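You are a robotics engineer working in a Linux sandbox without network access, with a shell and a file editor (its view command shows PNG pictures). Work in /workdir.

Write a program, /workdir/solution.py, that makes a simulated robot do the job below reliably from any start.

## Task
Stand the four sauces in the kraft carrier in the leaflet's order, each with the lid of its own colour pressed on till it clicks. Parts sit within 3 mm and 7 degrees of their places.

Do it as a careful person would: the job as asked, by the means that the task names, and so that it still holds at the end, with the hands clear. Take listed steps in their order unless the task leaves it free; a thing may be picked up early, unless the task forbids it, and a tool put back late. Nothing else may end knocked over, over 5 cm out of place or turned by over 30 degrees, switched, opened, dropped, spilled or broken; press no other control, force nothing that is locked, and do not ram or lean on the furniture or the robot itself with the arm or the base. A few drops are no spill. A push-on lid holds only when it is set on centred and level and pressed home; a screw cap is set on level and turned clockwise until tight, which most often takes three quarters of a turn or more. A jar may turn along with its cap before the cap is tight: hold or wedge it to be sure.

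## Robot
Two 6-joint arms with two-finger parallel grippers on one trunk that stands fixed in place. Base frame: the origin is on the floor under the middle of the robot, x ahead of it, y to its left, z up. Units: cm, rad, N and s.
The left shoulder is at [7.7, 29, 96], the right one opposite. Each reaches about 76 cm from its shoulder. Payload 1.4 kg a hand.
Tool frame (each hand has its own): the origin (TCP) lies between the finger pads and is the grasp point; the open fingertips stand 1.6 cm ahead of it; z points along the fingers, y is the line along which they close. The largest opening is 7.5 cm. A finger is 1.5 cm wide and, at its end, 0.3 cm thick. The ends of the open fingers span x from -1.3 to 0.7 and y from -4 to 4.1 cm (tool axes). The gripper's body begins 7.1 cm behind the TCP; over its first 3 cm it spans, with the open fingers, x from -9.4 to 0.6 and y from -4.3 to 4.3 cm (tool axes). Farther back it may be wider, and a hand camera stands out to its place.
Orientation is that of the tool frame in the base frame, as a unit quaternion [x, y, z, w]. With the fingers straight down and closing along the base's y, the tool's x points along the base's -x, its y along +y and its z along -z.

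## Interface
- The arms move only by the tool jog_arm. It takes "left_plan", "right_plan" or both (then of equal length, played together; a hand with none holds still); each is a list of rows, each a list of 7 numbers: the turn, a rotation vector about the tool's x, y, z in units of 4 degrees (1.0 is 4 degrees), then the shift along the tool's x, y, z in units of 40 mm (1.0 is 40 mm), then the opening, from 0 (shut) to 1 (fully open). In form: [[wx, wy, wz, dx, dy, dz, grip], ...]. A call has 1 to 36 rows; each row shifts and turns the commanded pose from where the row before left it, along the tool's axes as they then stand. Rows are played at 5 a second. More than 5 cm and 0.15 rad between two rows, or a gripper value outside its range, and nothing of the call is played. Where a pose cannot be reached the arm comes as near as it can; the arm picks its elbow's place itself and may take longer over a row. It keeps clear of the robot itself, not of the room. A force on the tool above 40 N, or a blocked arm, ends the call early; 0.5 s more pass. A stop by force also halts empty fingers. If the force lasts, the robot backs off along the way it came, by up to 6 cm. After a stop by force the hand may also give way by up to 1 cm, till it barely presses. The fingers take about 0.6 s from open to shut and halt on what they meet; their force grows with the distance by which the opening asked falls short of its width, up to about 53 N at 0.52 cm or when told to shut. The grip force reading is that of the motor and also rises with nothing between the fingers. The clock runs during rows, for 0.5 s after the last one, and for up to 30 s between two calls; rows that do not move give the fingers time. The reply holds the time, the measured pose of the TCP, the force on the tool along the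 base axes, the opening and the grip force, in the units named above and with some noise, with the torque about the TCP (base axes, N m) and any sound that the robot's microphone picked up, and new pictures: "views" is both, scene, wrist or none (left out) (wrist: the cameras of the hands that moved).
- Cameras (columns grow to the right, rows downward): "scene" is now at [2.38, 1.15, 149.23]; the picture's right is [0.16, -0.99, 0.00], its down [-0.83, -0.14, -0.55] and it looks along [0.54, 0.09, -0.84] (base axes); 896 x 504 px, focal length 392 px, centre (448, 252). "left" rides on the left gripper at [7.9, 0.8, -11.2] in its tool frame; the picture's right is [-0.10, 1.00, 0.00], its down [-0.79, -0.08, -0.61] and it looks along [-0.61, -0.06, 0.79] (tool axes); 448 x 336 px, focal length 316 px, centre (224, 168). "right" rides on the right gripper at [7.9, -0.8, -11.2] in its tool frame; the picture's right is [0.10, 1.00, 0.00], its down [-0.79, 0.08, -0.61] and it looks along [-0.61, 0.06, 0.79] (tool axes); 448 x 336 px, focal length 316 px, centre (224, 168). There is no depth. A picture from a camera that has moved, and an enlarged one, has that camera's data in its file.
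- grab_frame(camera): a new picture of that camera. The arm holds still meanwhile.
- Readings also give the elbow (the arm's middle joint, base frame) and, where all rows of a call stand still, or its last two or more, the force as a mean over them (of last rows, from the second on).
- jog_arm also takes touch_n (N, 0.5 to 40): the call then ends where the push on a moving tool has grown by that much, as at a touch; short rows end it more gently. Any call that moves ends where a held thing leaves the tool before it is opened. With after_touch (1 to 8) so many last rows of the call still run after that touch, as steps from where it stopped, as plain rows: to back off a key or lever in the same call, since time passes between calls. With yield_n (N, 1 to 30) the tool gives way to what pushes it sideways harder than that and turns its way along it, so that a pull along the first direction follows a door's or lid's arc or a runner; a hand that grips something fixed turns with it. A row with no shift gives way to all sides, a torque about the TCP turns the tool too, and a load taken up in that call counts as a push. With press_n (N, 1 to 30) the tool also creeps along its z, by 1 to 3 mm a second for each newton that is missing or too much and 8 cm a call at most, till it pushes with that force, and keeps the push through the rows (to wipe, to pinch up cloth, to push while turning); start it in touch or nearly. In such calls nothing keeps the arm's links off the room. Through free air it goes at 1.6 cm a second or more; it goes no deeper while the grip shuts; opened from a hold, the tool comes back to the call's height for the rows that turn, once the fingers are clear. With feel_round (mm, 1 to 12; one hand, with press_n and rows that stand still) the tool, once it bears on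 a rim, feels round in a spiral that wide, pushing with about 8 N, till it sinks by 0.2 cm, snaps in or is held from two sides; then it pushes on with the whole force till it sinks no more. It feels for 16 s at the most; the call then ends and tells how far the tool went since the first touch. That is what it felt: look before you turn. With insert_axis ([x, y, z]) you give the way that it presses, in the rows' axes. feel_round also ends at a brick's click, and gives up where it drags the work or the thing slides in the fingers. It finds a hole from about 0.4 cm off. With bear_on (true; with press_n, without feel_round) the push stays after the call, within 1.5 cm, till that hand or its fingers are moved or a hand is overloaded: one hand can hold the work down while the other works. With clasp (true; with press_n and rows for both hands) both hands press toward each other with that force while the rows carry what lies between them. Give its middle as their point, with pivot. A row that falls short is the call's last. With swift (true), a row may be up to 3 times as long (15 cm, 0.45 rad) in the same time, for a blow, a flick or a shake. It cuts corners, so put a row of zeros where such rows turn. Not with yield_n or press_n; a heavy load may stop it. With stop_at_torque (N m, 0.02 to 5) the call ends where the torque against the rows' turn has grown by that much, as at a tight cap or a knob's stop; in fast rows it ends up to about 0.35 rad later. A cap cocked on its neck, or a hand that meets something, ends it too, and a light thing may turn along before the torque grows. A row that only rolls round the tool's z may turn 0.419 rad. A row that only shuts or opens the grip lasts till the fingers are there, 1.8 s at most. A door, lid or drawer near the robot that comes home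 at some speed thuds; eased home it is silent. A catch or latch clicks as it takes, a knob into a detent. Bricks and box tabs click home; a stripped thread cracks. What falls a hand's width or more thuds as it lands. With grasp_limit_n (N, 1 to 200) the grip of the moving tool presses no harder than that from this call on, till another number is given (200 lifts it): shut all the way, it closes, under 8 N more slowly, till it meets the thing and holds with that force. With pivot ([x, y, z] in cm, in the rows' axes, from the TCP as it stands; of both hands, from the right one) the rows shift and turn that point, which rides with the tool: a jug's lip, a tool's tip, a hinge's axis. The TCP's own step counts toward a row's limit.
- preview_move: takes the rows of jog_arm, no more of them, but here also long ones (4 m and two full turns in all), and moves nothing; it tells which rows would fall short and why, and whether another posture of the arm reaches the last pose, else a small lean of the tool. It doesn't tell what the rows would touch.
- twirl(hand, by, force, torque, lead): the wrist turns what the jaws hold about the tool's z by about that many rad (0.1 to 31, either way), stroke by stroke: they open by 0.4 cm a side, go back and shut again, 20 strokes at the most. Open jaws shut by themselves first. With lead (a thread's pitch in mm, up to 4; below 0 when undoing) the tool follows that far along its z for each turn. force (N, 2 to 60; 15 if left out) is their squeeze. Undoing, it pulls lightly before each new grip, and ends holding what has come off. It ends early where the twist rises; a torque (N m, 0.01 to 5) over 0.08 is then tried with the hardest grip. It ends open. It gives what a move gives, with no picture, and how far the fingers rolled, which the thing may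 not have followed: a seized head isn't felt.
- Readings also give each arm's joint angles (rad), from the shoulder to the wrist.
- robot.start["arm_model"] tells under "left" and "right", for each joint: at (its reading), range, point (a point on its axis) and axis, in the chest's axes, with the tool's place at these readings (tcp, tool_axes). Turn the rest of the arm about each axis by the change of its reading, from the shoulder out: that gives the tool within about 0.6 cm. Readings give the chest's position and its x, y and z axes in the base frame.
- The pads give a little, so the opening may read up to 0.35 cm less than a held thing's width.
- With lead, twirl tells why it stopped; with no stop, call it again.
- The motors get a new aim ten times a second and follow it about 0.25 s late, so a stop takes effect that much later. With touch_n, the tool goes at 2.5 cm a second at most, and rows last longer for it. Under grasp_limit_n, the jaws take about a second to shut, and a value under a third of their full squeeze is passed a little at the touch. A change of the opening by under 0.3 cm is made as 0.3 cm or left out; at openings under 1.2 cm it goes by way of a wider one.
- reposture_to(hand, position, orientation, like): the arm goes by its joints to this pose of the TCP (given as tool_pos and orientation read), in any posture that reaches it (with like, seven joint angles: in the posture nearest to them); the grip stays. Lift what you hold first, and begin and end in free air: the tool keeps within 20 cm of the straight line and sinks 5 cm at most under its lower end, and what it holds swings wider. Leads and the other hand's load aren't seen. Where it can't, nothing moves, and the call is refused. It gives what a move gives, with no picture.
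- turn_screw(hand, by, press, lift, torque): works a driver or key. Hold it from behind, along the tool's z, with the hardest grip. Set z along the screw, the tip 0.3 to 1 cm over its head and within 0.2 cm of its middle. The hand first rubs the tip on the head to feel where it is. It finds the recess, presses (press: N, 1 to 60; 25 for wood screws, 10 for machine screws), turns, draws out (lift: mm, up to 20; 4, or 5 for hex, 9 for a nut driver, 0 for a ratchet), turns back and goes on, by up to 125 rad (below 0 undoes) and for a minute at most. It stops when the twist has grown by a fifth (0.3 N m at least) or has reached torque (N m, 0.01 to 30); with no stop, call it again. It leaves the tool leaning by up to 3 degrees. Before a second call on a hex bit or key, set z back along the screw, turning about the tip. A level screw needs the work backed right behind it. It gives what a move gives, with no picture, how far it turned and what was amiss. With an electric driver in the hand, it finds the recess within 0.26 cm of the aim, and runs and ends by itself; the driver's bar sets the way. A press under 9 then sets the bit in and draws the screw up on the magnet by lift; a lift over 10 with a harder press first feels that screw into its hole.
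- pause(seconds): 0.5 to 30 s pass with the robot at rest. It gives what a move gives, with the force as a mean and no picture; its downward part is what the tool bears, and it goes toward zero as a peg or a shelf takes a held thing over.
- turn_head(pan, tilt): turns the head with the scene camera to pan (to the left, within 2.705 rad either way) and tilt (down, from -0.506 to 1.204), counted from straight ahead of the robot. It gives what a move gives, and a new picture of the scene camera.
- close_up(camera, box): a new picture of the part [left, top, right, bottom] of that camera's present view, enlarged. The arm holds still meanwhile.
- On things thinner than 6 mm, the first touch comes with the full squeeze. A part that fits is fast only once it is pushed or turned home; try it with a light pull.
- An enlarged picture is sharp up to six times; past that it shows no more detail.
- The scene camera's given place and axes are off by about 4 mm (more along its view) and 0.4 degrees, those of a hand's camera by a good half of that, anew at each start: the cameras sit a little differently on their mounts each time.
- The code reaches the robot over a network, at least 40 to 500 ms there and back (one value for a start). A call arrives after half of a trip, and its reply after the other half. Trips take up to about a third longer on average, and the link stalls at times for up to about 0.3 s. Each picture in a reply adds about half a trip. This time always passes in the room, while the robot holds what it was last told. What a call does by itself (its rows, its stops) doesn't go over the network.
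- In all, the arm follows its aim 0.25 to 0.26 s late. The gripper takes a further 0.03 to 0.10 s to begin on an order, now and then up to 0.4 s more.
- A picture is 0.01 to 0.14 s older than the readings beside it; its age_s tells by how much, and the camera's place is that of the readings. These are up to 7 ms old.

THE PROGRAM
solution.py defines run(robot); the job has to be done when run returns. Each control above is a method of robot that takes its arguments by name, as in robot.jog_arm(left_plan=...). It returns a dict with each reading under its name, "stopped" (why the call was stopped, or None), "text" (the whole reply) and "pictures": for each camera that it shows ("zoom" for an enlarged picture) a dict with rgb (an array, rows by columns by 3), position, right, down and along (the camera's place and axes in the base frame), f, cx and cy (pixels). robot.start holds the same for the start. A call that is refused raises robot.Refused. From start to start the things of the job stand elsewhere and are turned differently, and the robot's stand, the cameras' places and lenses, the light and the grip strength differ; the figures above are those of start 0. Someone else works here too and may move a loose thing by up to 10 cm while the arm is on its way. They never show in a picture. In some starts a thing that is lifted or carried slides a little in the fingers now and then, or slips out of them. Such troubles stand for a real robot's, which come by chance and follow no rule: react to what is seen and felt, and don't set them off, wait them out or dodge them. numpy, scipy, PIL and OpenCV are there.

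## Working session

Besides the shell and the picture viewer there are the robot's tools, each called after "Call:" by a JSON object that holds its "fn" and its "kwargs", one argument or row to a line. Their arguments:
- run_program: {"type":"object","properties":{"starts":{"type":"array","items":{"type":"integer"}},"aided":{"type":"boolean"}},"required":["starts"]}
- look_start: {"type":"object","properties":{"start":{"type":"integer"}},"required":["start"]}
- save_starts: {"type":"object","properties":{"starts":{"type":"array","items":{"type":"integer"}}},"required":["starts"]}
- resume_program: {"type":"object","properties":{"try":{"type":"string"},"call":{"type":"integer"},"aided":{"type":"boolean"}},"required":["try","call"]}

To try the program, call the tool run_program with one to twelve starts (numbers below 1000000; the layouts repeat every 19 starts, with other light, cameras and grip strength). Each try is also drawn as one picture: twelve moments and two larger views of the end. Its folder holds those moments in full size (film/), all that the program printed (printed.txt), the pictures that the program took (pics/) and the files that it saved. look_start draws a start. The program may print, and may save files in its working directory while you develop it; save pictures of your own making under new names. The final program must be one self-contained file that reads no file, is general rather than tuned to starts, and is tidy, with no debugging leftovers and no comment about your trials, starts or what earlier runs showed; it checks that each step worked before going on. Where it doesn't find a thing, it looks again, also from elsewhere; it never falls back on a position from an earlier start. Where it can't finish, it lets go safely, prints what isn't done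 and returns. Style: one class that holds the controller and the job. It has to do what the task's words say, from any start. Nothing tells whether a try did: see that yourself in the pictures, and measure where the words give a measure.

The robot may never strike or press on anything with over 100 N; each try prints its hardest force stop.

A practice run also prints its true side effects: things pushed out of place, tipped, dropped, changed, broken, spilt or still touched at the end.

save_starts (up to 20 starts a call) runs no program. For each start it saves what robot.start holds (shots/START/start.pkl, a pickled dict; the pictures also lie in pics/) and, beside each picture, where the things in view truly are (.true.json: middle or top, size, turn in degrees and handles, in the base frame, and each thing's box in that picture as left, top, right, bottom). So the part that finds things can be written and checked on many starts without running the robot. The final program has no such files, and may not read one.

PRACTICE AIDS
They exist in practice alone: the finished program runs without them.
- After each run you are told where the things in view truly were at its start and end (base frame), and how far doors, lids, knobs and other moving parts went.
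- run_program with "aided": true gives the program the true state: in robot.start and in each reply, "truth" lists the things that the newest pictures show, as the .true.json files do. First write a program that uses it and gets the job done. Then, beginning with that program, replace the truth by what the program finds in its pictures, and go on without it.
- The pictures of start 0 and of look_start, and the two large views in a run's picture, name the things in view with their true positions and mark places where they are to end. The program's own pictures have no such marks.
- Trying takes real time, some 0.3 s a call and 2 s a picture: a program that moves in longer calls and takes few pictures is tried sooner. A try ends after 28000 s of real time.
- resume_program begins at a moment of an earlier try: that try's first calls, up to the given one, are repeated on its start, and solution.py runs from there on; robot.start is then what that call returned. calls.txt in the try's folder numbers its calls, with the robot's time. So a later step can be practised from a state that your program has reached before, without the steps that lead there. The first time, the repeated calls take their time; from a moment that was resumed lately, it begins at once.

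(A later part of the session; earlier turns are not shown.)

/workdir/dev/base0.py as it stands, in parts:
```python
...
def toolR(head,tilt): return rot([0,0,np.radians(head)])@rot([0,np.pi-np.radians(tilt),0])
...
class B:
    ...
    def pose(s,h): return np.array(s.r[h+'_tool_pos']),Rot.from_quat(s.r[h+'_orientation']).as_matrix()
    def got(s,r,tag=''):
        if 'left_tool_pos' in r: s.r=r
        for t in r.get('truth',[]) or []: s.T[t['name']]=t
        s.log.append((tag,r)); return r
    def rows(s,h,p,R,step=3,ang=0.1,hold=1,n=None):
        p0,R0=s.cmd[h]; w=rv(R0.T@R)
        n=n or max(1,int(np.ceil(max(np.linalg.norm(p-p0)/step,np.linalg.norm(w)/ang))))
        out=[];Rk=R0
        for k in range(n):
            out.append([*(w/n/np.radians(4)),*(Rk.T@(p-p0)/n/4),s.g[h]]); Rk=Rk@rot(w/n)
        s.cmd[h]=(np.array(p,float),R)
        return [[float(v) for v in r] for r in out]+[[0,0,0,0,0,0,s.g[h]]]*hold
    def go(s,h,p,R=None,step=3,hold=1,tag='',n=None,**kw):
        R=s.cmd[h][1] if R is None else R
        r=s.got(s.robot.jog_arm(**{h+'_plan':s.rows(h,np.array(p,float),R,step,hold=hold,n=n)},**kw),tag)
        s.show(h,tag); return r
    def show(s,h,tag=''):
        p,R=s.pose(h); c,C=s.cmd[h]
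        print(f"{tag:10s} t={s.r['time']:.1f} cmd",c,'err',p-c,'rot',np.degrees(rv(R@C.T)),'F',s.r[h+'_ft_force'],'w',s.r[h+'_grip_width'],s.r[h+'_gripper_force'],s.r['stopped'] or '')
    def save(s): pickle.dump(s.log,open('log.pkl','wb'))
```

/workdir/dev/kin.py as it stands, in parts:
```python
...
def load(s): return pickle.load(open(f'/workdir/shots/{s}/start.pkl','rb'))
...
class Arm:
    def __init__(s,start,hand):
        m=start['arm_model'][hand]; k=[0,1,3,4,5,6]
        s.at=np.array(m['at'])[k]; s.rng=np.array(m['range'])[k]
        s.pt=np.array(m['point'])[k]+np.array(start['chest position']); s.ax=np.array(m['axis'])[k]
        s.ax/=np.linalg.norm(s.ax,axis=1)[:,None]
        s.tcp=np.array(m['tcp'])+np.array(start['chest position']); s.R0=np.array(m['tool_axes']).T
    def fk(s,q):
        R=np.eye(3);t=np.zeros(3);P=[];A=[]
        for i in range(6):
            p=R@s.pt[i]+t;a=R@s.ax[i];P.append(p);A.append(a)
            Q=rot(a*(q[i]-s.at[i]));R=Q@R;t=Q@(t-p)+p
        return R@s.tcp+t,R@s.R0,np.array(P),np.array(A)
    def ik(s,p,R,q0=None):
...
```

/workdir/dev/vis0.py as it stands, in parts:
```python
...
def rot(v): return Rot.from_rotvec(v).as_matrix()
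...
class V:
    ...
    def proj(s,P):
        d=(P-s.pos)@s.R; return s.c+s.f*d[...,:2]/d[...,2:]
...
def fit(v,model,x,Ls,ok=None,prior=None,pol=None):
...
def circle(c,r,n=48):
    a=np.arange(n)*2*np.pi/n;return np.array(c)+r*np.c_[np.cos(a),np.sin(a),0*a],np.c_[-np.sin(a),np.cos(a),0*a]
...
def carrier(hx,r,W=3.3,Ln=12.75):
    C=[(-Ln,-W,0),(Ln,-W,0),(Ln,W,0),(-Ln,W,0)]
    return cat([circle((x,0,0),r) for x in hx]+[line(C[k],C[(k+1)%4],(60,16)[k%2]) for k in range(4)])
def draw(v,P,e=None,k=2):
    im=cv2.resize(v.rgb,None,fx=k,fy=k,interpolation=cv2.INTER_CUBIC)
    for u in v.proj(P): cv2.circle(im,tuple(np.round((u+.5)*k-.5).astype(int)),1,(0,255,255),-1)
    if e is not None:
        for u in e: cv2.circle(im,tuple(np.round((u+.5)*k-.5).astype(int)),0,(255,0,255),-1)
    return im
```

View /workdir/pics/a.png

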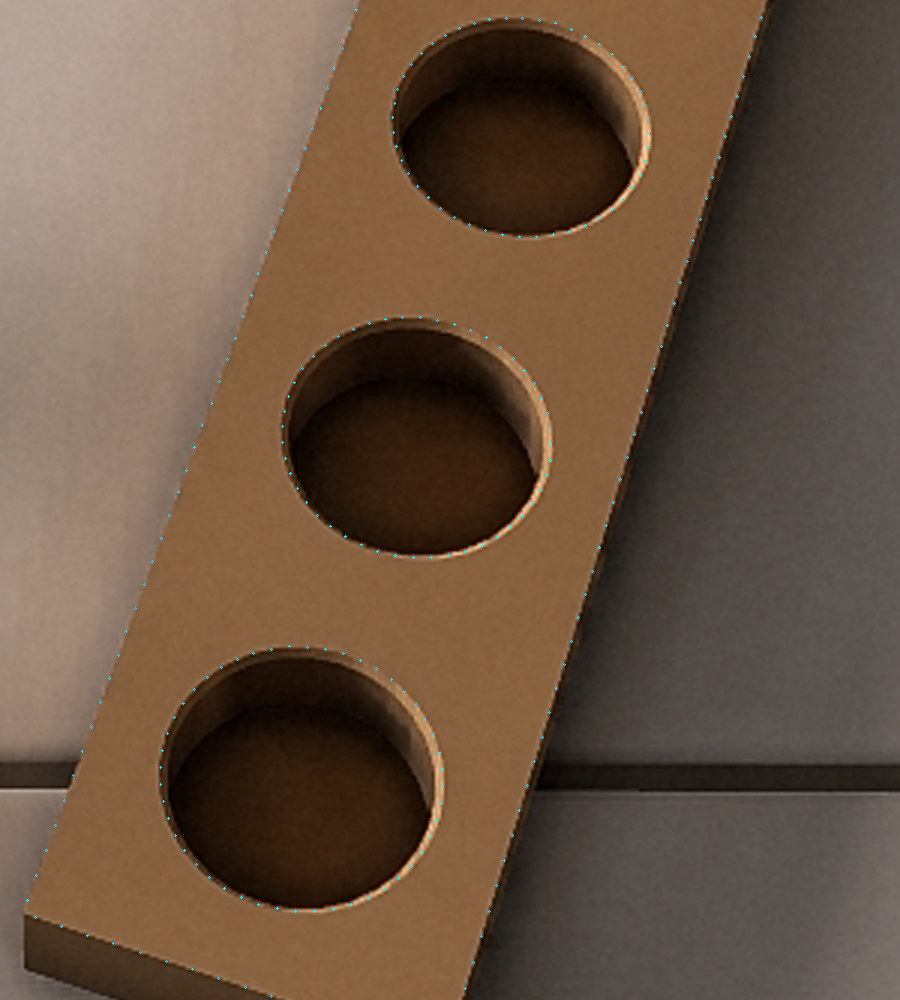

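```bash
cd /workdir/dev; cat > t4.py <<'E'
from vis0 import *
import sys
np.set_printoptions(precision=2,suppress=True,linewidth=170)
HX=[-9.3,-3.1,3.1,9.3];P0,T0=carrier(HX,2.18)
FM={'left':[[(0,275),(137,125),(150,140),(150,300),(228,300),(228,270),(320,268),(303,150),(305,110),(448,250),(448,336),(0,336)]]}
FM['right']=[[(448-x,y) for x,y in FM['left'][0]]]
def kraft(rgb):
    r,g,b=[rgb[...,i].astype(np.float32)+5 for i in range(3)]
    return ((r/b>1.45)&(g/r>0.55)&(g/r<0.85)&(r>70)).astype(np.float32)
def measure(p,h,tcp,cc,yaw,x0=None):
    v=V(p);m=np.zeros((336,448),np.uint8);cv2.fillPoly(m,[np.array(q) for q in FM[h]],1);m=cv2.dilate(m,np.ones((9,9)))
    ok=lambda uv:m[np.clip(uv[:,1],0,335).astype(int),np.clip(uv[:,0],0,447).astype(int)]==0
    Rz=rot([0,0,yaw]);Pw=P0@Rz.T+cc;Tw=T0@Rz.T
    def model(x):
        R=rot(x[3:]);return (Pw-tcp-x[:3])@R+tcp,Tw@R
    K=cv2.GaussianBlur(kraft(v.rgb),(0,0),3)
    gx,gy=np.meshgrid(np.arange(-14.5,14.6,.5),np.arange(-5,5.1,.5));G=np.c_[gx.ravel(),gy.ravel(),0*gx.ravel()]
    ins=(abs(G[:,0])<12.75)&(abs(G[:,1])<3.3)&(np.min(np.hypot(G[:,:1]-np.array(HX),G[:,1:2]),1)>2.18);Gw=G@Rz.T+cc
    def cost(x):
        uv=v.proj((Gw-tcp-x[:3])@rot(x[3:])+tcp);g=ok(uv)&(uv[:,0]>0)&(uv[:,0]<447)&(uv[:,1]>0)
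        return np.mean((map_coordinates(K,uv[g].T[::-1],order=1)-ins[g])**2)+1e-3*np.sum(x[:3]**2)+0.2*np.sum(x[3:]**2)
    from scipy.optimize import minimize
    if x0 is None:
        x0=min((minimize(lambda y:cost(y*[1,1,1,.1,.1,.1]),np.random.randn(6)*.5,method='Powell',options=dict(xtol=.02,ftol=.005)) for k in range(3)),key=lambda r:r.fun).x*[1,1,1,.1,.1,.1]
    x,e,r=fit(v,model,x0,[10,7,4,2,2],ok)
    return x,np.mean(abs(r)<.7),draw(v,model(x)[0],e,1)
if __name__=='__main__':
    L=pickle.load(open('/workdir/runs/005_start6/log.pkl','rb'));ims=[]
    for t,r in L:
        if t!='car':continue
        h=list(r['pictures'])[0];R=Rot.from_quat(r[h+'_orientation']).as_matrix()
        x,q,im=measure(r['pictures'][h],h,np.array(r[h+'_tool_pos']),np.array([46.6,-6.6,78]),np.radians(160.8));ims.append(im)
        print(h,np.array(r[h+'_joint angles'])[[0,1,3,4,5,6]],'dp',x[:3],'dw',np.degrees(x[3:]),'tool',np.degrees(R.T@x[3:]),f'{q:.2f}')
    Image.fromarray(np.vstack([np.hstack(ims[k:k+4]) for k in(0,4,12)])).save('/workdir/pics/a.png')
E
python3 t4.py
```

```text
left [ 0.7   1.06  0.55  1.5   1.55 -0.01] dp [ 0.38  0.38 -0.43] dw [0.16 1.45 0.59] tool [ 0.8   1.19 -0.64] 0.81
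left [ 0.7   1.07  0.74  1.34  1.55 -0.01] dp [ 0.3   0.49 -0.53] dw [0.4  1.81 0.68] tool [ 0.88  1.62 -0.7 ] 0.85
left [ 0.7   0.75  1.33  0.83  1.55 -0.  ] dp [ 0.17  0.51 -0.59] dw [0.52 1.99 0.27] tool [ 0.8   1.85 -0.49] 0.88
left [0.7  0.54 1.74 0.37 1.56 0.  ] dp [ 0.17  0.56 -0.65] dw [ 0.5   2.01 -0.05] tool [ 0.83  1.86 -0.4 ] 0.90
left [0.7  0.7  1.35 0.84 1.68 0.5 ] dp [ 0.39  0.69 -0.53] dw [-0.15  1.73  0.27] tool [ 0.37  1.66 -0.43] 0.89
left [ 0.7   0.7   1.35  0.84  1.47 -0.49] dp [-0.94 -2.51  1.17] dw [17.96 -4.63  1.04] tool [-10.68  15.01   2.39] 0.65
left [ 0.7   0.7   1.35  0.82  1.55 -0.02] dp [ 0.24  0.51 -0.46] dw [0.39 1.88 0.21] tool [ 0.84  1.66 -0.49] 0.88
left [ 0.65  0.96  0.87  1.    1.55 -0.04] dp [ 0.22  0.42 -0.4 ] dw [0.41 1.82 0.3 ] tool [ 0.72  1.65 -0.55] 0.85
left [0.79 0.7  1.42 0.79 1.58 0.09] dp [ 0.39  0.79 -0.64] dw [0.65 1.97 0.47] tool [ 0.65  1.91 -0.66] 0.84
left [0.7  0.69 1.12 1.08 1.57 0.02] dp [ 0.2   0.44 -0.56] dw [0.63 1.82 0.35] tool [ 0.56  1.81 -0.51] 0.79
right [ 0.65  0.82  1.    1.3   1.56 -0.13] dp [-0.02 -0.71 -0.08] dw [-0.3   2.09 -3.14] tool [-1.18  1.66  3.19] 0.69
right [ 0.65  0.85  1.08  1.19  1.56 -0.13] dp [-0.07 -0.79 -0.03] dw [-0.49  2.37 -3.14] tool [-1.25  1.99  3.2 ] 0.68
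right [ 0.64  0.64  1.52  0.76  1.55 -0.13] dp [-0.28 -0.72 -0.36] dw [-0.59  2.82 -2.51] tool [-0.96  2.45  2.77] 0.75
right [ 0.62  0.45  1.88  0.33  1.5  -0.13] dp [-0.28 -0.69 -0.59] dw [-0.31  3.3  -1.97] tool [-0.93  2.57  2.72] 0.83
right [0.63 0.58 1.55 0.73 1.65 0.35] dp [ 0.06 -0.76 -0.25] dw [ 0.05  2.68 -2.54] tool [-0.03  2.52  2.7 ] 0.83
right [ 0.63  0.6   1.52  0.79  1.42 -0.65] dp [-0.2  -1.05 -0.22] dw [-0.76  2.91 -2.89] tool [-1.73  1.59  3.45] 0.72
right [ 0.63  0.6   1.52  0.75  1.51 -0.16] dp [-0.15 -0.85 -0.24] dw [-0.24  2.88 -2.63] tool [-1.12  2.14  3.06] 0.75
right [ 0.53  0.73  1.3   0.83  1.51 -0.24] dp [-0.28 -0.6  -0.21] dw [-0.01  2.86 -2.51] tool [-1.22  2.07  2.95] 0.72
right [ 0.64  0.49  1.76  0.66  1.52 -0.15] dp [-0.18 -0.81 -0.31] dw [-0.42  2.95 -2.72] tool [-1.13  2.31  3.11] 0.78
right [ 0.63  0.52  1.33  1.    1.51 -0.15] dp [-0.34 -0.53 -0.33] dw [-0.19  2.57 -2.49] tool [-0.91  1.92  2.89] 0.81
```

```bash
cd /workdir/dev; cat > e3.py <<'E'
def run(robot):
    b=B(robot); h='right'
    a=Arm(robot.start,h)
    car=b.T['kraft cup carrier']; cc=np.array(car['centre'])
    b.go(h,cc+[-6,0,16],toolR(40,15),tag='over')
    b.go(h,cc+[-6,0,10],toolR(40,15),tag='over',step=1)
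    c,_=a.ik(*b.cmd[h],np.array(b.r[h+'_joint angles'])[[0,1,3,4,5,6]])
    def step(j,d,n=1,**kw):
        c[j]+=d; x,Q,_,_=a.fk(c)
        r=b.got(robot.jog_arm(**{h+'_plan':b.rows(h,x,Q,n=n,hold=1)},**kw),f'j{j}')
        q=np.array(r[h+'_joint angles'])[[0,1,3,4,5,6]]
        return 1000*(q-c)[j]
    for j in range(6):
        D=[.01,.035,.03,.025,.02,.02][j]
        for sg in(1,-1):
            o=[step(j,sg*(2*D+.01),4)]
            for k in range(8): o.append(step(j,sg*.002,**({'views':'wrist'} if k==7 else {})))
            print(j,sg,np.round(o).astype(int))
    b.save()
E
(cat base0.py; sed -n '/^class Arm/,/return q,np/p' kin.py; cat e3.py) > ../solution.py
```

```text
(no output)
```

Call:
{"fn": "run_program", "kwargs": {
  "starts": [6,11],
  "aided": true
}}

```text
start 6: the program ran to its end; ended at 125 s after 110 calls; force stops 0; side effects: none; picture: runs/006_start6/film.png
truly, at the start (base frame, cm): kraft cup carrier middle [46.6, -6.6, 77.0], turned 161.0 degrees; red chilli sauce portion middle [48.8, 14.0, 78.1], turned -90.0 degrees; yellow mustard sauce portion middle [40.8, 14.0, 78.1], turned -90.0 degrees; green herb sauce portion middle [51.3, 23.9, 78.1], turned 102.0 degrees; black soy sauce portion middle [40.8, 22.0, 78.1], turned -90.0 degrees; red sauce lid middle [55.3, -31.9, 76.9], turned -99.0 degrees; yellow sauce lid middle [46.2, -38.6, 76.9], turned -99.0 degrees; green sauce lid middle [54.1, -39.8, 76.9], turned -99.0 degrees; black sauce lid middle [47.4, -30.7, 76.9], turned -99.0 degrees; scalloped lunch box right front flap middle [32.2, -68.7, 89.9], turned to 82.6 degrees (shut 0.0, open 90.0); scalloped lunch box front wall middle [41.3, -65.2, 91.3], turned to 71.9 degrees (shut 0.0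, open 90.0); scalloped lunch box right wall middle [31.5, -72.9, 84.5], turned to 69.4 degrees (shut 0.0, open 90.0); scalloped lunch box left front flap middle [50.6, -67.9, 90.0], turned to 82.5 degrees (shut 0.0, open 90.0); white cup tray middle [44.8, 18.0, 76.4], turned -90.0 degrees; grey lid tray middle [50.7, -35.3, 76.4], turned -99.0 degrees; scalloped lunch box left wall middle [51.8, -72.1, 84.5], turned to 69.0 degrees (shut 0.0, open 90.0)
truly, at the end (base frame, cm): kraft cup carrier middle [46.6, -6.6, 77.0], turned 161.0 degrees; red chilli sauce portion middle [48.8, 14.0, 78.1], turned -90.0 degrees; yellow mustard sauce portion middle [40.8, 14.0, 78.1], turned -90.0 degrees; green herb sauce portion middle [51.3, 23.9, 78.1], turned 102.0 degrees; black soy sauce portion middle [40.8, 22.0, 78.1], turned -90.0 degrees; red sauce lid middle [55.3, -31.9, 76.9], turned -99.0 degrees; black sauce lid middle [47.4, -30.7, 76.9], turned -99.0 degrees; white cup tray middle [44.8, 18.0, 76.4], turned -90.0 degrees; grey lid tray middle [50.7, -35.3, 76.4], turned -99.0 degrees; sixth folded box blank right back flap middle [55.4, 71.1, 77.2], turned to -0.3 degrees (shut 0.0, open 90.0)
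truly, parts that move: scalloped lunch box right front flap turns from 0 (shut) to 90 (open) degrees: 82.6 at the start, 82.6 to 82.6 on the way, 82.6 at the end; scalloped lunch box front wall turns from 0 (shut) to 90 (open) degrees: 71.9 at the start, 71.9 to 71.9 on the way, 71.9 at the end; scalloped lunch box right wall turns from 0 (shut) to 90 (open) degrees: 69.4 at the start, 69.4 to 69.4 on the way, 69.4 at the end; scalloped lunch box left front flap turns from 0 (shut) to 90 (open) degrees: 82.5 at the start, 82.5 to 82.5 on the way, 82.5 at the end; scalloped lunch box left wall turns from 0 (shut) to 90 (open) degrees: 69 at the start, 69 to 69 on the way, 69 at the end; sixth folded box blank right back flap turns from 0 (shut) to 90 (open) degrees: -0.3 at the start, -0.3 to -0.3 on the way, -0.3 at the end
over       t=4.0 cmd [40.6 -6.6 93. ] err [-0.7  -0.21  0.26] rot [0.45 0.7  0.59] F [-7.6, -4.8, -3.2] w 7.5 0.1 
over       t=6.0 cmd [40.6 -6.6 87. ] err [0.03 0.29 1.26] rot [ 1.3  -0.58  0.5 ] F [1.4, -0.2, 2.4] w 7.5 0.1 
0 1 [ -4  -6  -8  -7  -9  -7  -8  -8 -10]
0 -1 [ 6  8  8  9 11  9  9 10 12]
1 1 [-19 -21 -23 -25 -27 -29 -28 -30 -26]
1 -1 [38 40 42 33 35 37 38 40 33]
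2 1 [-12 -14  -7  -9 -11 -13 -14 -10 -11]
2 -1 [14 14 15 13 10 10 12 14 16]
3 1 [-19 -21 -23 -21 -23 -25 -18 -20 -22]
3 -1 [17 15 17 19 18 20 20 11 12]
4 1 [-16 -18 -20 -12 -14 -16 -18 -15 -17]
4 -1 [18 18 20 13 15 17 19 14 15]
5 1 [-13 -13 -15 -12 -12 -14 -16 -11 -13]
5 -1 [12 14 16 15 17 15 17 18 16]

start 11: the program ran to its end; ended at 122 s after 110 calls; force stops 0; side effects: none; picture: runs/006_start11/film.png
truly, at the start (base frame, cm): kraft cup carrier middle [42.5, -0.1, 77.0], turned -9.0 degrees; red chilli sauce portion middle [43.9, 14.1, 78.1], turned -85.0 degrees; yellow mustard sauce portion middle [36.0, 13.5, 78.1], turned -85.0 degrees; green herb sauce portion middle [45.4, 22.9, 78.1], turned 33.0 degrees; black soy sauce portion middle [35.3, 21.4, 78.1], turned -85.0 degrees; red sauce lid middle [50.5, -32.2, 76.9], turned -90.0 degrees; yellow sauce lid middle [42.4, -40.1, 76.9], turned -90.0 degrees; green sauce lid middle [50.4, -40.2, 76.9], turned -90.0 degrees; black sauce lid middle [42.5, -32.1, 76.9], turned -90.0 degrees; scalloped lunch box front wall middle [36.3, -65.2, 91.3], turned to 71.9 degrees (shut 0.0, open 90.0); scalloped lunch box right front flap middle [27.2, -68.7, 89.9], turned to 82.6 degrees (shut 0.0, open 90.0); scalloped lunch box right wall middle [26.5, -72.9, 84.5], turned to 69.4 degrees (shut 0.0, open 90.0); grey lid tray middle [46.4, -36.2, 76.4], turned -90.0 degrees; scalloped lunch box left wall middle [46.8, -72.1, 84.5], turned to 69.0 degrees (shut 0.0, open 90.0); white cup tray middle [39.6, 17.8, 76.4], turned -85.0 degrees; sixth folded box blank right back flap middle [50.4, 71.1, 77.2], turned to -0.3 degrees (shut 0.0, open 90.0)
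truly, at the end (base frame, cm): kraft cup carrier middle [42.5, -0.1, 77.0], turned -9.0 degrees; red chilli sauce portion middle [43.9, 14.1, 78.1], turned -85.0 degrees; yellow mustard sauce portion middle [36.0, 13.5, 78.1], turned -85.0 degrees; green herb sauce portion middle [45.4, 22.9, 78.1], turned 33.0 degrees; black soy sauce portion middle [35.3, 21.4, 78.1], turned -85.0 degrees; white cup tray middle [39.6, 17.8, 76.4], turned -85.0 degrees; grey lid tray middle [46.4, -36.2, 76.4], turned -90.0 degrees; sixth folded box blank right back flap middle [50.4, 71.1, 77.2], turned to -0.3 degrees (shut 0.0, open 90.0); fourth folded box blank left back flap middle [53.2, 70.3, 76.9], turned to 0.5 degrees (shut 0.0, open 90.0); seventh folded box blank right back flap middle [50.6, 73.3, 77.6], turned to -0.1 degrees (shut 0.0, open 90.0)
truly, parts that move: scalloped lunch box front wall turns from 0 (shut) to 90 (open) degrees: 71.9 at the start, 71.9 to 71.9 on the way, 71.9 at the end; scalloped lunch box right front flap turns from 0 (shut) to 90 (open) degrees: 82.6 at the start, 82.6 to 82.6 on the way, 82.6 at the end; scalloped lunch box right wall turns from 0 (shut) to 90 (open) degrees: 69.4 at the start, 69.4 to 69.4 on the way, 69.4 at the end; scalloped lunch box left wall turns from 0 (shut) to 90 (open) degrees: 69 at the start, 69 to 69 on the way, 69 at the end; sixth folded box blank right back flap turns from 0 (shut) to 90 (open) degrees: -0.3 at the start, -0.3 to -0.3 on the way, -0.3 at the end; fourth folded box blank left back flap turns from 0 (shut) to 90 (open) degrees: 0.5 at the start, 0.5 to 0.5 on the way, 0.5 at the end; seventh folded box blank right back flap turns from 0 (shut) to 90 (open) degrees: -0.1 at the start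, -0.1 to -0.1 on the way, -0.1 at the end
over       t=4.5 cmd [36.5 -0.1 93. ] err [-0.19 -0.66  0.4 ] rot [0.19 0.72 0.68] F [-5.5, -6.2, -1.8] w 7.5 0.0 
over       t=6.5 cmd [36.5 -0.1 87. ] err [ 0.19 -0.04  1.34] rot [ 1.15 -0.27  0.73] F [0.7, 0.1, 3.3] w 7.5 0.0 
0 1 [-8 -9 -7 -6 -6 -6 -6 -5 -5]
0 -1 [ 9 11 10 10  8  9  5  6  6]
1 1 [-27 -29 -31 -26 -28 -30 -30 -29 -31]
1 -1 [42 37 39 41 43 43 35 37 39]
2 1 [-20 -15 -12 -14  -9 -11 -13 -10 -12]
2 -1 [14 15 15 12 12  9 11 13 13]
3 1 [-17 -19 -21 -18 -20 -22 -24 -21 -23]
3 -1 [20 22 24 24 26 27 22 24 26]
4 1 [-16 -18 -20 -22 -24 -21 -21 -23 -20]
4 -1 [11 13 15 17 19 12 12 14 15]
5 1 [-20 -21 -21 -19 -21 -18 -20 -22 -19]
5 -1 [19 21 12 13 15 17 19 14 16]
```

```bash
cd /workdir/dev; cat > t5.py <<'E'
from t4 import *
for run,cc,yaw in(('006_start6',[46.6,-6.6,78],160.8),('006_start11',[42.5,-0.1,78],-9)):
    L=pickle.load(open(f'/workdir/runs/{run}/log.pkl','rb'));x=None
    for t,r in L:
        if not r.get('pictures'):continue
        h='right';R=Rot.from_quat(r[h+'_orientation']).as_matrix()
        x,q,im=measure(r['pictures'][h],h,np.array(r[h+'_tool_pos']),np.array(cc),np.radians(yaw),x)
        print(t,np.array(r[h+'_joint angles'])[[0,1,3,4,5,6]],'dp',x[:3],'dw',np.degrees(x[3:]),'tool',np.degrees(R.T@x[3:]),f'{q:.2f}')
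E
python3 t5.py
```

```text
numpy/_core/fromnumeric.py:3860: RuntimeWarning: Mean of empty slice.
  return _methods._mean(a, axis=axis, dtype=dtype,
numpy/_core/_methods.py:144: RuntimeWarning: invalid value encountered in divide
  ret = ret.dtype.type(ret / rcount)
/workdir/dev/t4.py:12: RuntimeWarning: invalid value encountered in cast
  ok=lambda uv:m[np.clip(uv[:,1],0,335).astype(int),np.clip(uv[:,0],0,447).astype(int)]==0
Traceback (most recent call last):
  File "/workdir/dev/t5.py", line 7, in <module>
    x,q,im=measure(r['pictures'][h],h,np.array(r[h+'_tool_pos']),np.array(cc),np.radians(yaw),x)
           ~~~~~~~^^^^^^^^^^^^^^^^^^^^^^^^^^^^^^^^^^^^^^^^^^^^^^^^^^^^^^^^^^^^^^^^^^^^^^^^^^^^^^
  File "/workdir/dev/t4.py", line 24, in measure
    x0=min((minimize(lambda y:cost(y*[1,1,1,.1,.1,.1]),np.random.randn(6)*.5,method='Powell',options=dict(xtol=.02,ftol=.005)) for k in range(3)),key=lambda r:r.fun).x*[1,1,1,.1,.1,.1]
       ~~~^^^^^^^^^^^^^^^^^^^^^^^^^^^^^^^^^^^^^^^^^^^^^^^^^^^^^^^^^^^^^^^^^^^^^^^^^^^^^^^^^^^^^^^^^^^^^^^^^^^^^^^^^^^^^^^^^^^^^^^^^^^^^^^^^^^^^^^^^^^^^^^^^^^^^^^^^^^
  File "/workdir/dev/t4.py", line 24, in <genexpr>
    x0=min((minimize(lambda y:cost(y*[1,1,1,.1,.1,.1]),np.random.randn(6)*.5,method='Powell',options=dict(xtol=.02,ftol=.005)) for k in range(3)),key=lambda r:r.fun).x*[1,1,1,.1,.1,.1]
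            ~~~~~~~~^^^^^^^^^^^^^^^^^^^^^^^^^^^^^^^^^^^^^^^^^^^^^^^^^^^^^^^^^^^^^^^^^^^^^^^^^^^^^^^^^^^^^^^^^^^^^^^^^^^^^^^^^^
  File "/workdir/dev/t4.py", line 24, in <lambda>
    x0=min((minimize(lambda y:cost(y*[1,1,1,.1,.1,.1]),np.random.randn(6)*.5,method='Powell',options=dict(xtol=.02,ftol=.005)) for k in range(3)),key=lambda r:r.fun).x*[1,1,1,.1,.1,.1]
                              ~~~~^^^^^^^^^^^^^^^^^^^^
  File "/workdir/dev/t4.py", line 20, in cost
    uv=v.proj((Gw-tcp-x[:3])@rot(x[3:])+tcp);g=ok(uv)&(uv[:,0]>0)&(uv[:,0]<447)&(uv[:,1]>0)
                                               ~~^^^^
  File "/workdir/dev/t4.py", line 12, in <lambda>
    ok=lambda uv:m[np.clip(uv[:,1],0,335).astype(int),np.clip(uv[:,0],0,447).astype(int)]==0
                 ~^^^^^^^^^^^^^^^^^^^^^^^^^^^^^^^^^^^^^^^^^^^^^^^^^^^^^^^^^^^^^^^^^^^^^^^
IndexError: index -9223372036854775808 is out of bounds for axis 0 with size 336
```

```bash
cd /workdir/dev; sed -i 's/        return np.mean((map_coordinates/        if g.sum()<50: return 9+np.sum(x**2)\n        return np.mean((map_coordinates/' t4.py; python3 t5.py 2>&1 | tail -26
```

```text
j0 [ 0.63  0.52  1.56  0.79  1.54 -0.1 ] dp [-0.14 -0.82 -0.28] dw [-0.14  2.7  -2.7 ] tool [-0.89  2.07  3.08] 0.74
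j0 [ 0.61  0.52  1.56  0.78  1.54 -0.1 ] dp [-0.33 -0.54 -0.26] dw [-0.02  2.66 -2.33] tool [-1.02  2.01  2.72] 0.73
j1 [ 0.6   0.61  1.56  0.78  1.54 -0.1 ] dp [-0.26 -0.54 -0.14] dw [-0.21  2.64 -2.57] tool [-1.05  2.1   2.85] 0.75
j1 [ 0.6   0.58  1.56  0.78  1.54 -0.1 ] dp [-0.32 -0.57 -0.35] dw [-0.21  2.81 -2.47] tool [-1.08  2.24  2.81] 0.74
j2 [ 0.6   0.57  1.64  0.78  1.54 -0.1 ] dp [-0.3  -0.53 -0.26] dw [-0.22  2.67 -2.64] tool [-1.14  2.12  2.88] 0.77
j2 [ 0.6   0.57  1.58  0.78  1.54 -0.1 ] dp [-0.35 -0.54 -0.33] dw [-0.19  2.76 -2.52] tool [-1.07  2.2   2.84] 0.74
j3 [ 0.6   0.57  1.57  0.83  1.54 -0.1 ] dp [-0.3  -0.53 -0.28] dw [-0.18  2.64 -2.63] tool [-1.1   2.08  2.9 ] 0.77
j3 [ 0.6   0.57  1.57  0.79  1.54 -0.1 ] dp [-0.3  -0.59 -0.31] dw [-0.22  2.78 -2.56] tool [-1.05  2.23  2.87] 0.72
j4 [ 0.6   0.56  1.57  0.79  1.59 -0.1 ] dp [-0.35 -0.53 -0.35] dw [-0.05  2.72 -2.52] tool [-1.15  2.23  2.72] 0.77
j4 [ 0.6   0.56  1.57  0.79  1.56 -0.1 ] dp [-0.29 -0.63 -0.34] dw [-0.32  2.62 -2.57] tool [-0.85  2.24  2.8 ] 0.76
j5 [ 0.6   0.56  1.56  0.79  1.56 -0.05] dp [-0.26 -0.62 -0.31] dw [-0.38  2.7  -2.5 ] tool [-0.73  2.38  2.74] 0.77
j5 [ 0.6   0.56  1.56  0.79  1.56 -0.08] dp [-0.27 -0.67 -0.32] dw [-0.29  2.7  -2.72] tool [-0.82  2.29  2.97] 0.76
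j0 [0.82 0.56 1.5  0.81 1.58 0.07] dp [-0.46 -0.93 -0.38] dw [ 1.44  1.8  -2.33] tool [-1.57  0.31  2.86] 0.65
j0 [0.78 0.56 1.5  0.81 1.58 0.07] dp [-0.69 -0.69 -0.36] dw [ 1.51  1.67 -2.  ] tool [-1.61  0.25  2.53] 0.63
j1 [0.78 0.64 1.5  0.81 1.58 0.07] dp [-0.6  -0.72 -0.23] dw [ 1.42  1.72 -2.23] tool [-1.75  0.35  2.6 ] 0.68
j1 [0.78 0.62 1.5  0.81 1.58 0.07] dp [-0.7  -0.72 -0.42] dw [ 1.44  1.75 -2.15] tool [-1.73  0.37  2.57] 0.68
j2 [0.78 0.61 1.58 0.81 1.58 0.07] dp [-0.66 -0.69 -0.35] dw [ 1.42  1.86 -2.31] tool [-1.93  0.48  2.62] 0.66
j2 [0.78 0.61 1.51 0.81 1.58 0.07] dp [-0.68 -0.69 -0.42] dw [ 1.43  1.79 -2.22] tool [-1.75  0.41  2.64] 0.72
j3 [0.78 0.6  1.51 0.85 1.58 0.07] dp [-0.62 -0.75 -0.4 ] dw [ 1.5   1.78 -2.4 ] tool [-1.86  0.36  2.75] 0.69
j3 [0.78 0.6  1.51 0.83 1.58 0.07] dp [-0.7  -0.72 -0.4 ] dw [ 1.36  1.8  -2.22] tool [-1.71  0.47  2.63] 0.71
j4 [0.78 0.6  1.51 0.82 1.64 0.07] dp [-0.66 -0.73 -0.42] dw [ 1.52  1.87 -2.21] tool [-1.84  0.57  2.64] 0.70
j4 [0.78 0.6  1.51 0.81 1.61 0.07] dp [-0.56 -0.84 -0.44] dw [ 1.32  1.63 -2.31] tool [-1.51  0.43  2.7 ] 0.69
j5 [0.78 0.6  1.51 0.81 1.6  0.12] dp [-0.56 -0.81 -0.41] dw [ 1.31  1.68 -2.27] tool [-1.5   0.54  2.67] 0.72
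j5 [0.78 0.59 1.51 0.81 1.6  0.09] dp [-0.6  -0.81 -0.42] dw [ 1.29  1.65 -2.41] tool [-1.44  0.48  2.81] 0.71
```

```bash
cd /workdir/dev; cat > t6.py <<'E'
from vis0 import *
L=pickle.load(open('/workdir/runs/005_start6/log.pkl','rb'))
Z=[r['pictures']['zoom'] for t,r in L if t=='zoom']
ims=[cv2.resize(Z[i]['rgb'][40:290,70:380],None,fx=2.8,fy=2.8,interpolation=cv2.INTER_CUBIC) for i in(0,1,2,3)]
Image.fromarray(np.vstack([np.hstack(ims[:2]),np.hstack(ims[2:])])).save('/workdir/pics/a.png')
E
python3 t6.py
```

```text
(no output)
```

View /workdir/pics/a.png

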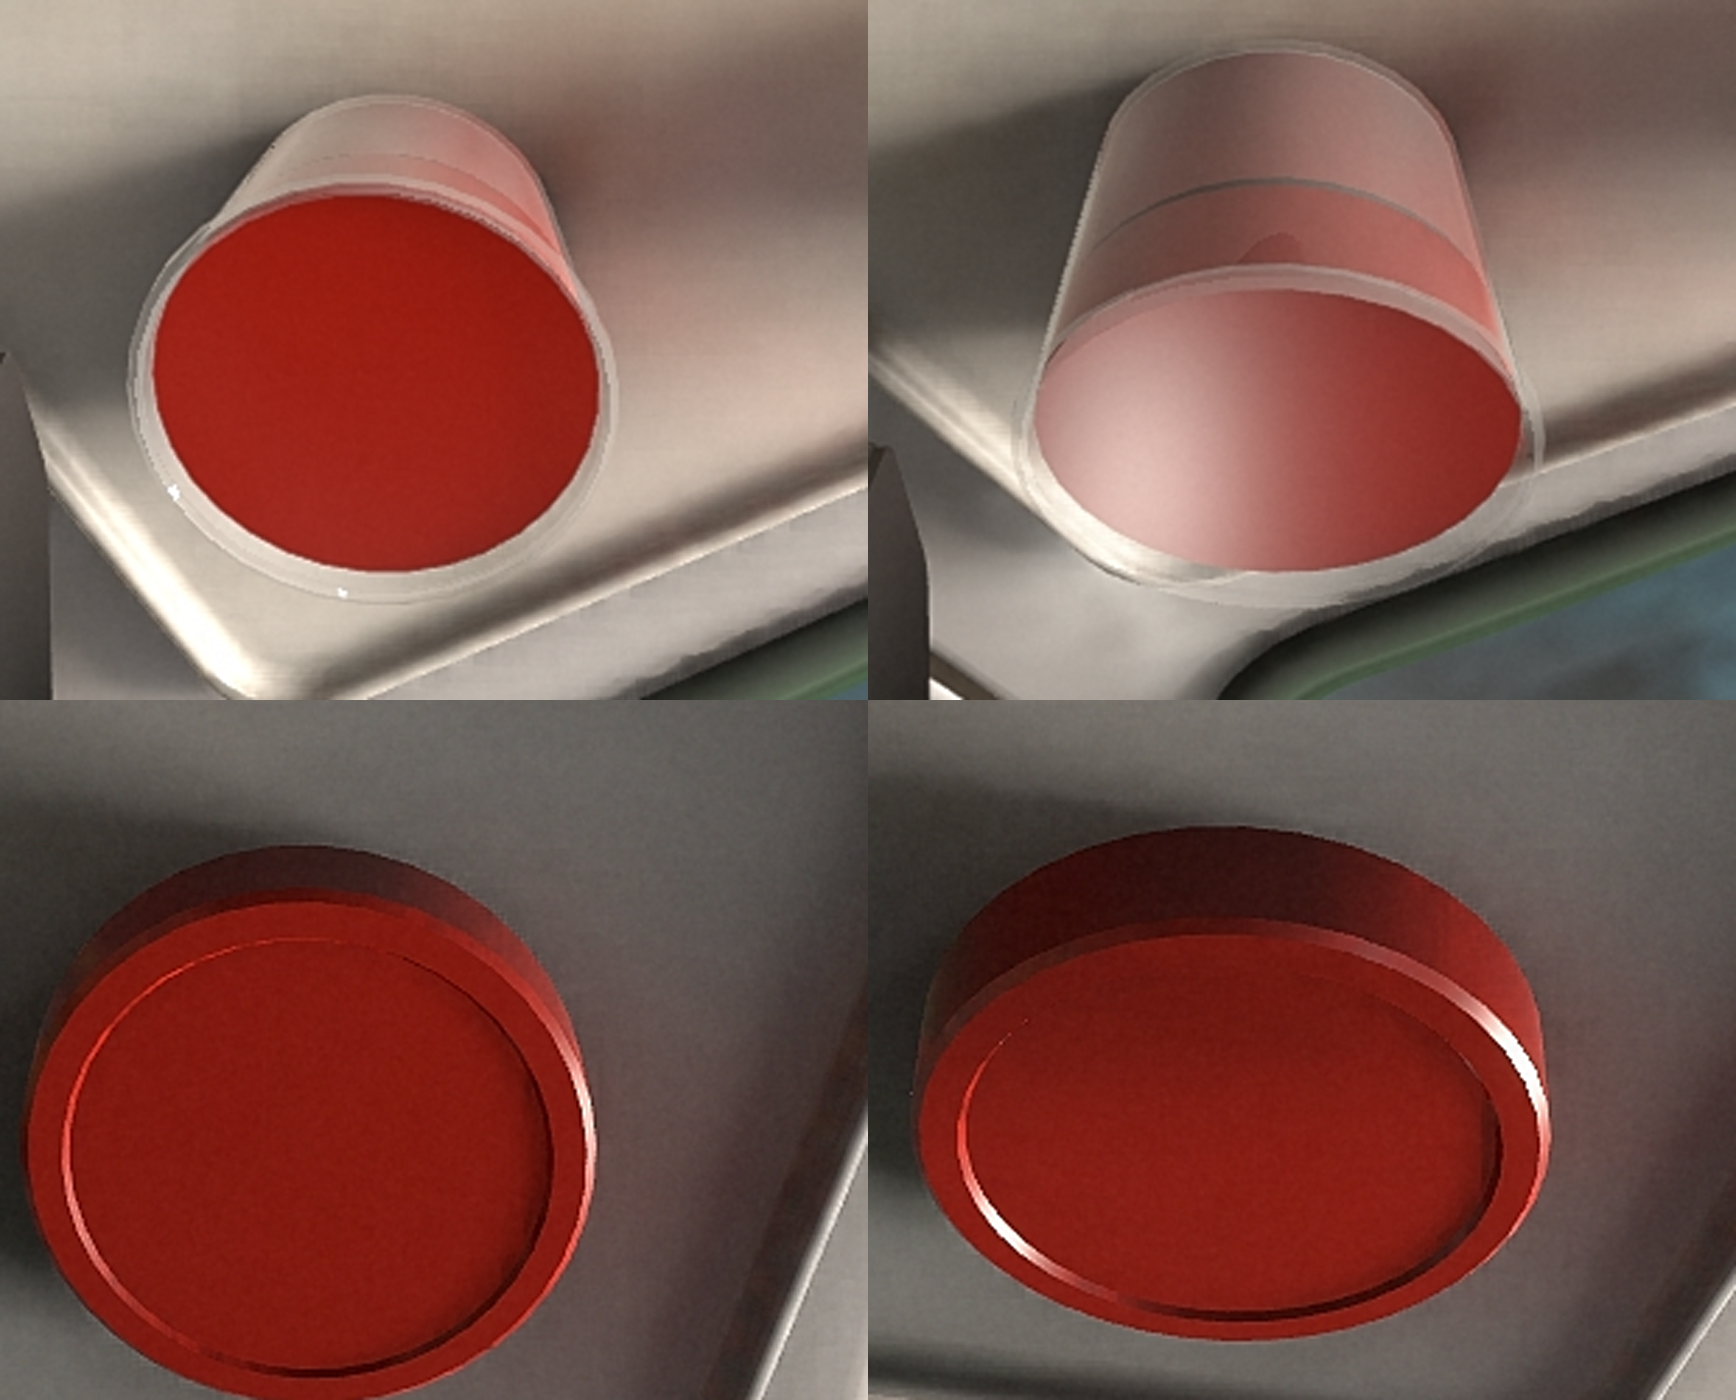

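```bash
cd /workdir/dev; cat > e4.py <<'E'
def extra(r):
    std={'stopped','text','truth','pictures','time','chest position','chest axes','head pan, tilt'}
    return {k:v for k,v in r.items() if k not in std and not k.startswith(('left_','right_')) and 'joints allow' not in k}
def run(robot):
    b=B(robot); h='left'
    P=np.array([45,-2,110.]); cam=robot.start['pictures']['scene']['position']
    y=(cam-P)/np.linalg.norm(cam-P); z=np.array([0,-1.,0]); z-=y*(z@y); z/=np.linalg.norm(z)
    for sg in (1,-1):
        R=np.c_[np.cross(sg*y,z),sg*y,z]
        try:
            r=b.got(robot.reposture_to(hand=h,position=list(P),orientation=list(Rot.from_matrix(R).as_quat()))); print(extra(r)); b.cmd[h]=(P,R); b.show(h,'rep'); break
        except robot.Refused as e: print('refused',e)
    b.g[h]=0; b.go(h,P,hold=4,views='scene',tag='side')
    p=b.r['pictures']['scene']; u,v=proj(p,b.pose(h)[0]-3*R[:,2])
    b.got(robot.close_up(camera='scene',box=[int(u-75),int(v-55),int(u+75),int(v+55)]),'zoom')
    P=np.array([36,-20,90.]);R=toolR(20,10); h='right'
    r=b.got(robot.reposture_to(hand='left',position=[30,38,98],orientation=[0,1,0,0]))
    r=b.got(robot.reposture_to(hand=h,position=list(P),orientation=list(Rot.from_matrix(R).as_quat()))); b.cmd[h]=(P,R); b.show(h,'rep')
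    b.go(h,P,tag='zero')
    b.g[h]=0; b.go(h,[36,-20,80],tag='down')
    r=b.go(h,[36,-20,71],step=0.5,tag='touch',touch_n=6); print(extra(r),r['stopped'])
    b.cmd[h]=b.pose(h); b.go(h,b.cmd[h][0],tag='zero'); b.go(h,b.cmd[h][0]+[0,0,8],tag='up');b.go(h,b.cmd[h][0]+[0,0,-5],tag='down')
    r=b.got(robot.jog_arm(right_plan=[[0,0,0,0,0,0,0]]*20,press_n=10)); print(extra(r)); b.show(h,'press')
    b.go(h,b.cmd[h][0],tag='zero')
    b.cmd[h]=b.pose(h); b.go(h,b.cmd[h][0]+[0,0,8],tag='up');b.go(h,b.cmd[h][0]+[0,0,-3],tag='down')
    print(robot.preview_move(right_plan=[[0,0,0,0,0,0,0]])['text'])
    b.save()
E
cat base0.py e4.py > ../solution.py
```

```text
(no output)
```

Call:
{"fn": "run_program", "kwargs": {
  "starts": [6]
}}

```text
start 6: the program ran to its end; ended at 24 s after 17 calls; force stops 0; side effects: none; picture: runs/007_start6/film.png
truly, at the start (base frame, cm): kraft cup carrier middle [46.6, -6.6, 77.0], turned 161.0 degrees; red chilli sauce portion middle [48.8, 14.0, 78.1], turned -90.0 degrees; yellow mustard sauce portion middle [40.8, 14.0, 78.1], turned -90.0 degrees; green herb sauce portion middle [51.3, 23.9, 78.1], turned 102.0 degrees; black soy sauce portion middle [40.8, 22.0, 78.1], turned -90.0 degrees; red sauce lid middle [55.3, -31.9, 76.9], turned -99.0 degrees; yellow sauce lid middle [46.2, -38.6, 76.9], turned -99.0 degrees; green sauce lid middle [54.1, -39.8, 76.9], turned -99.0 degrees; black sauce lid middle [47.4, -30.7, 76.9], turned -99.0 degrees; scalloped lunch box right front flap middle [32.2, -68.7, 89.9], turned to 82.6 degrees (shut 0.0, open 90.0); scalloped lunch box front wall middle [41.3, -65.2, 91.3], turned to 71.9 degrees (shut 0.0, open 90.0); scalloped lunch box right wall middle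 [31.5, -72.9, 84.5], turned to 69.4 degrees (shut 0.0, open 90.0); scalloped lunch box left front flap middle [50.6, -67.9, 90.0], turned to 82.5 degrees (shut 0.0, open 90.0); white cup tray middle [44.8, 18.0, 76.4], turned -90.0 degrees; grey lid tray middle [50.7, -35.3, 76.4], turned -99.0 degrees; scalloped lunch box left wall middle [51.8, -72.1, 84.5], turned to 69.0 degrees (shut 0.0, open 90.0)
truly, at the end (base frame, cm): kraft cup carrier middle [46.6, -6.6, 77.0], turned 161.0 degrees; red chilli sauce portion middle [48.8, 14.0, 78.1], turned -90.0 degrees; yellow mustard sauce portion middle [40.8, 14.0, 78.1], turned -90.0 degrees; green herb sauce portion middle [51.3, 23.9, 78.1], turned 102.0 degrees; black soy sauce portion middle [40.8, 22.0, 78.1], turned -90.0 degrees; red sauce lid middle [55.3, -31.9, 76.9], turned -99.0 degrees; yellow sauce lid middle [46.2, -38.6, 76.9], turned -99.0 degrees; green sauce lid middle [54.1, -39.8, 76.9], turned -99.0 degrees; black sauce lid middle [47.4, -30.7, 76.9], turned -99.0 degrees; grey lid tray middle [50.7, -35.3, 76.4], turned -99.0 degrees; white cup tray middle [44.8, 18.0, 76.4], turned -90.0 degrees
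truly, parts that move: scalloped lunch box right front flap turns from 0 (shut) to 90 (open) degrees: 82.6 at the start, 82.6 to 82.6 on the way, 82.6 at the end; scalloped lunch box front wall turns from 0 (shut) to 90 (open) degrees: 71.9 at the start, 71.9 to 71.9 on the way, 71.9 at the end; scalloped lunch box right wall turns from 0 (shut) to 90 (open) degrees: 69.4 at the start, 69.4 to 69.4 on the way, 69.4 at the end; scalloped lunch box left front flap turns from 0 (shut) to 90 (open) degrees: 82.5 at the start, 82.5 to 82.5 on the way, 82.5 at the end; scalloped lunch box left wall turns from 0 (shut) to 90 (open) degrees: 69 at the start, 69 to 69 on the way, 69 at the end
refused it found no way there; nothing moved
{}
rep        t=1.6 cmd [ 45.  -2. 110.] err [ 0.06 -0.35 -0.21] rot [1.3  0.49 2.69] F [-7.9, 1.8, -0.5] w 7.5 0.1 
side       t=3.6 cmd [ 45.  -2. 110.] err [-0.41 -0.22  0.5 ] rot [ 0.07 -0.32  0.65] F [-5.3, 1.5, 0.9] w 0.0 44.9 
rep        t=6.8 cmd [ 36. -20.  90.] err [-0.04 -0.04  1.02] rot [ 0.38 -0.56  1.89] F [-0.1, -0.6, 3.6] w 7.5 0.0 
zero       t=7.8 cmd [ 36. -20.  90.] err [0.15 0.17 1.01] rot [ 0.69 -1.08  0.75] F [0.8, 1.0, 2.9] w 7.5 0.0 
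down       t=9.4 cmd [ 36. -20.  80.] err [0.13 0.2  0.69] rot [ 0.58 -0.39  0.62] F [0.5, 0.4, 2.2] w 0.0 45.2 
touch      t=12.0 cmd [ 36. -20.  71.] err [0.42 0.36 6.76] rot [ 0.78 -0.83  0.65] F [-0.3, 0.0, 2.5] w 0.0 45.5 stopped in row 10 (right hand): the force on the tool changed by as much as was asked; the commanded pose now lies on the row's line, as far along as the tool got
{'stopped in row 10 (right hand)': "the force on the tool changed by as much as was asked; the commanded pose now lies on the row's line, as far along as the tool got"} stopped in row 10 (right hand): the force on the tool changed by as much as was asked; the commanded pose now lies on the row's line, as far along as the tool got
zero       t=13.0 cmd [ 36.42 -19.64  77.76] err [0.   0.   0.01] rot [0. 0. 0.] F [0.1, -0.6, 1.2] w 0.0 45.3 
up         t=14.4 cmd [ 36.42 -19.64  85.76] err [-0.36 -0.13 -1.18] rot [-0.33  1.11  0.11] F [0.1, -0.3, -2.7] w 0.0 45.5 
down       t=15.6 cmd [ 36.42 -19.64  80.76] err [0.15 0.07 0.6 ] rot [ 0.06 -0.34 -0.01] F [0.8, 0.0, 2.4] w 0.0 45.1 
{}
press      t=20.3 cmd [ 36.42 -19.64  80.76] err [ 1.2   0.44 -3.16] rot [ 0.25 -0.78  0.13] F [-5.1, -2.4, 14.0] w 0.0 44.7 
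zero       t=21.3 cmd [ 36.42 -19.64  80.76] err [ 1.2   0.44 -3.16] rot [ 0.25 -0.78  0.13] F [-5.1, -0.7, 13.8] w 0.0 45.6 
up         t=22.7 cmd [ 37.62 -19.2   85.6 ] err [-0.4  -0.16 -3.05] rot [-0.52  1.55 -0.03] F [-1.5, -1.2, -3.8] w 0.0 45.4 
down       t=23.7 cmd [ 37.62 -19.2   82.6 ] err [ 0.25  0.11 -1.05] rot [0. 0. 0.] F [-0.5, 0.0, 2.9] w 0.0 44.8 
every row is in reach
```

```bash
cd /workdir/dev; cat > t7.py <<'E'
from vis0 import *
L=pickle.load(open('/workdir/runs/007_start6/log.pkl','rb'))
r=[r for t,r in L if t=='side'][0];z=[r for t,r in L if t=='zoom'][0]['pictures']['zoom']
v=V(z);p=np.array(r['left_tool_pos']);R=Rot.from_quat(r['left_orientation']).as_matrix()
im=cv2.resize(v.rgb,None,fx=1.5,fy=1.5);im=np.clip(255*(im/255.)**0.6,0,255).astype(np.uint8)
for x in range(-10,4):
    for zz in range(-9,4):
        u=v.proj(p+R@[x,0,zz])*1.5;cv2.circle(im,tuple(u.astype(int)),4 if (x==0 and zz==0) else 2,(255,0,0) if x==0 or zz==0 else (0,255,255),-1)
Image.fromarray(im).save('/workdir/pics/a.png');print(R)
E
python3 t7.py
```

```text
[[-0.66938822  0.74285406 -0.0093416 ]
 [-0.00675771 -0.0186622  -0.99980301]
 [-0.74288206 -0.66919322  0.01751225]]
```

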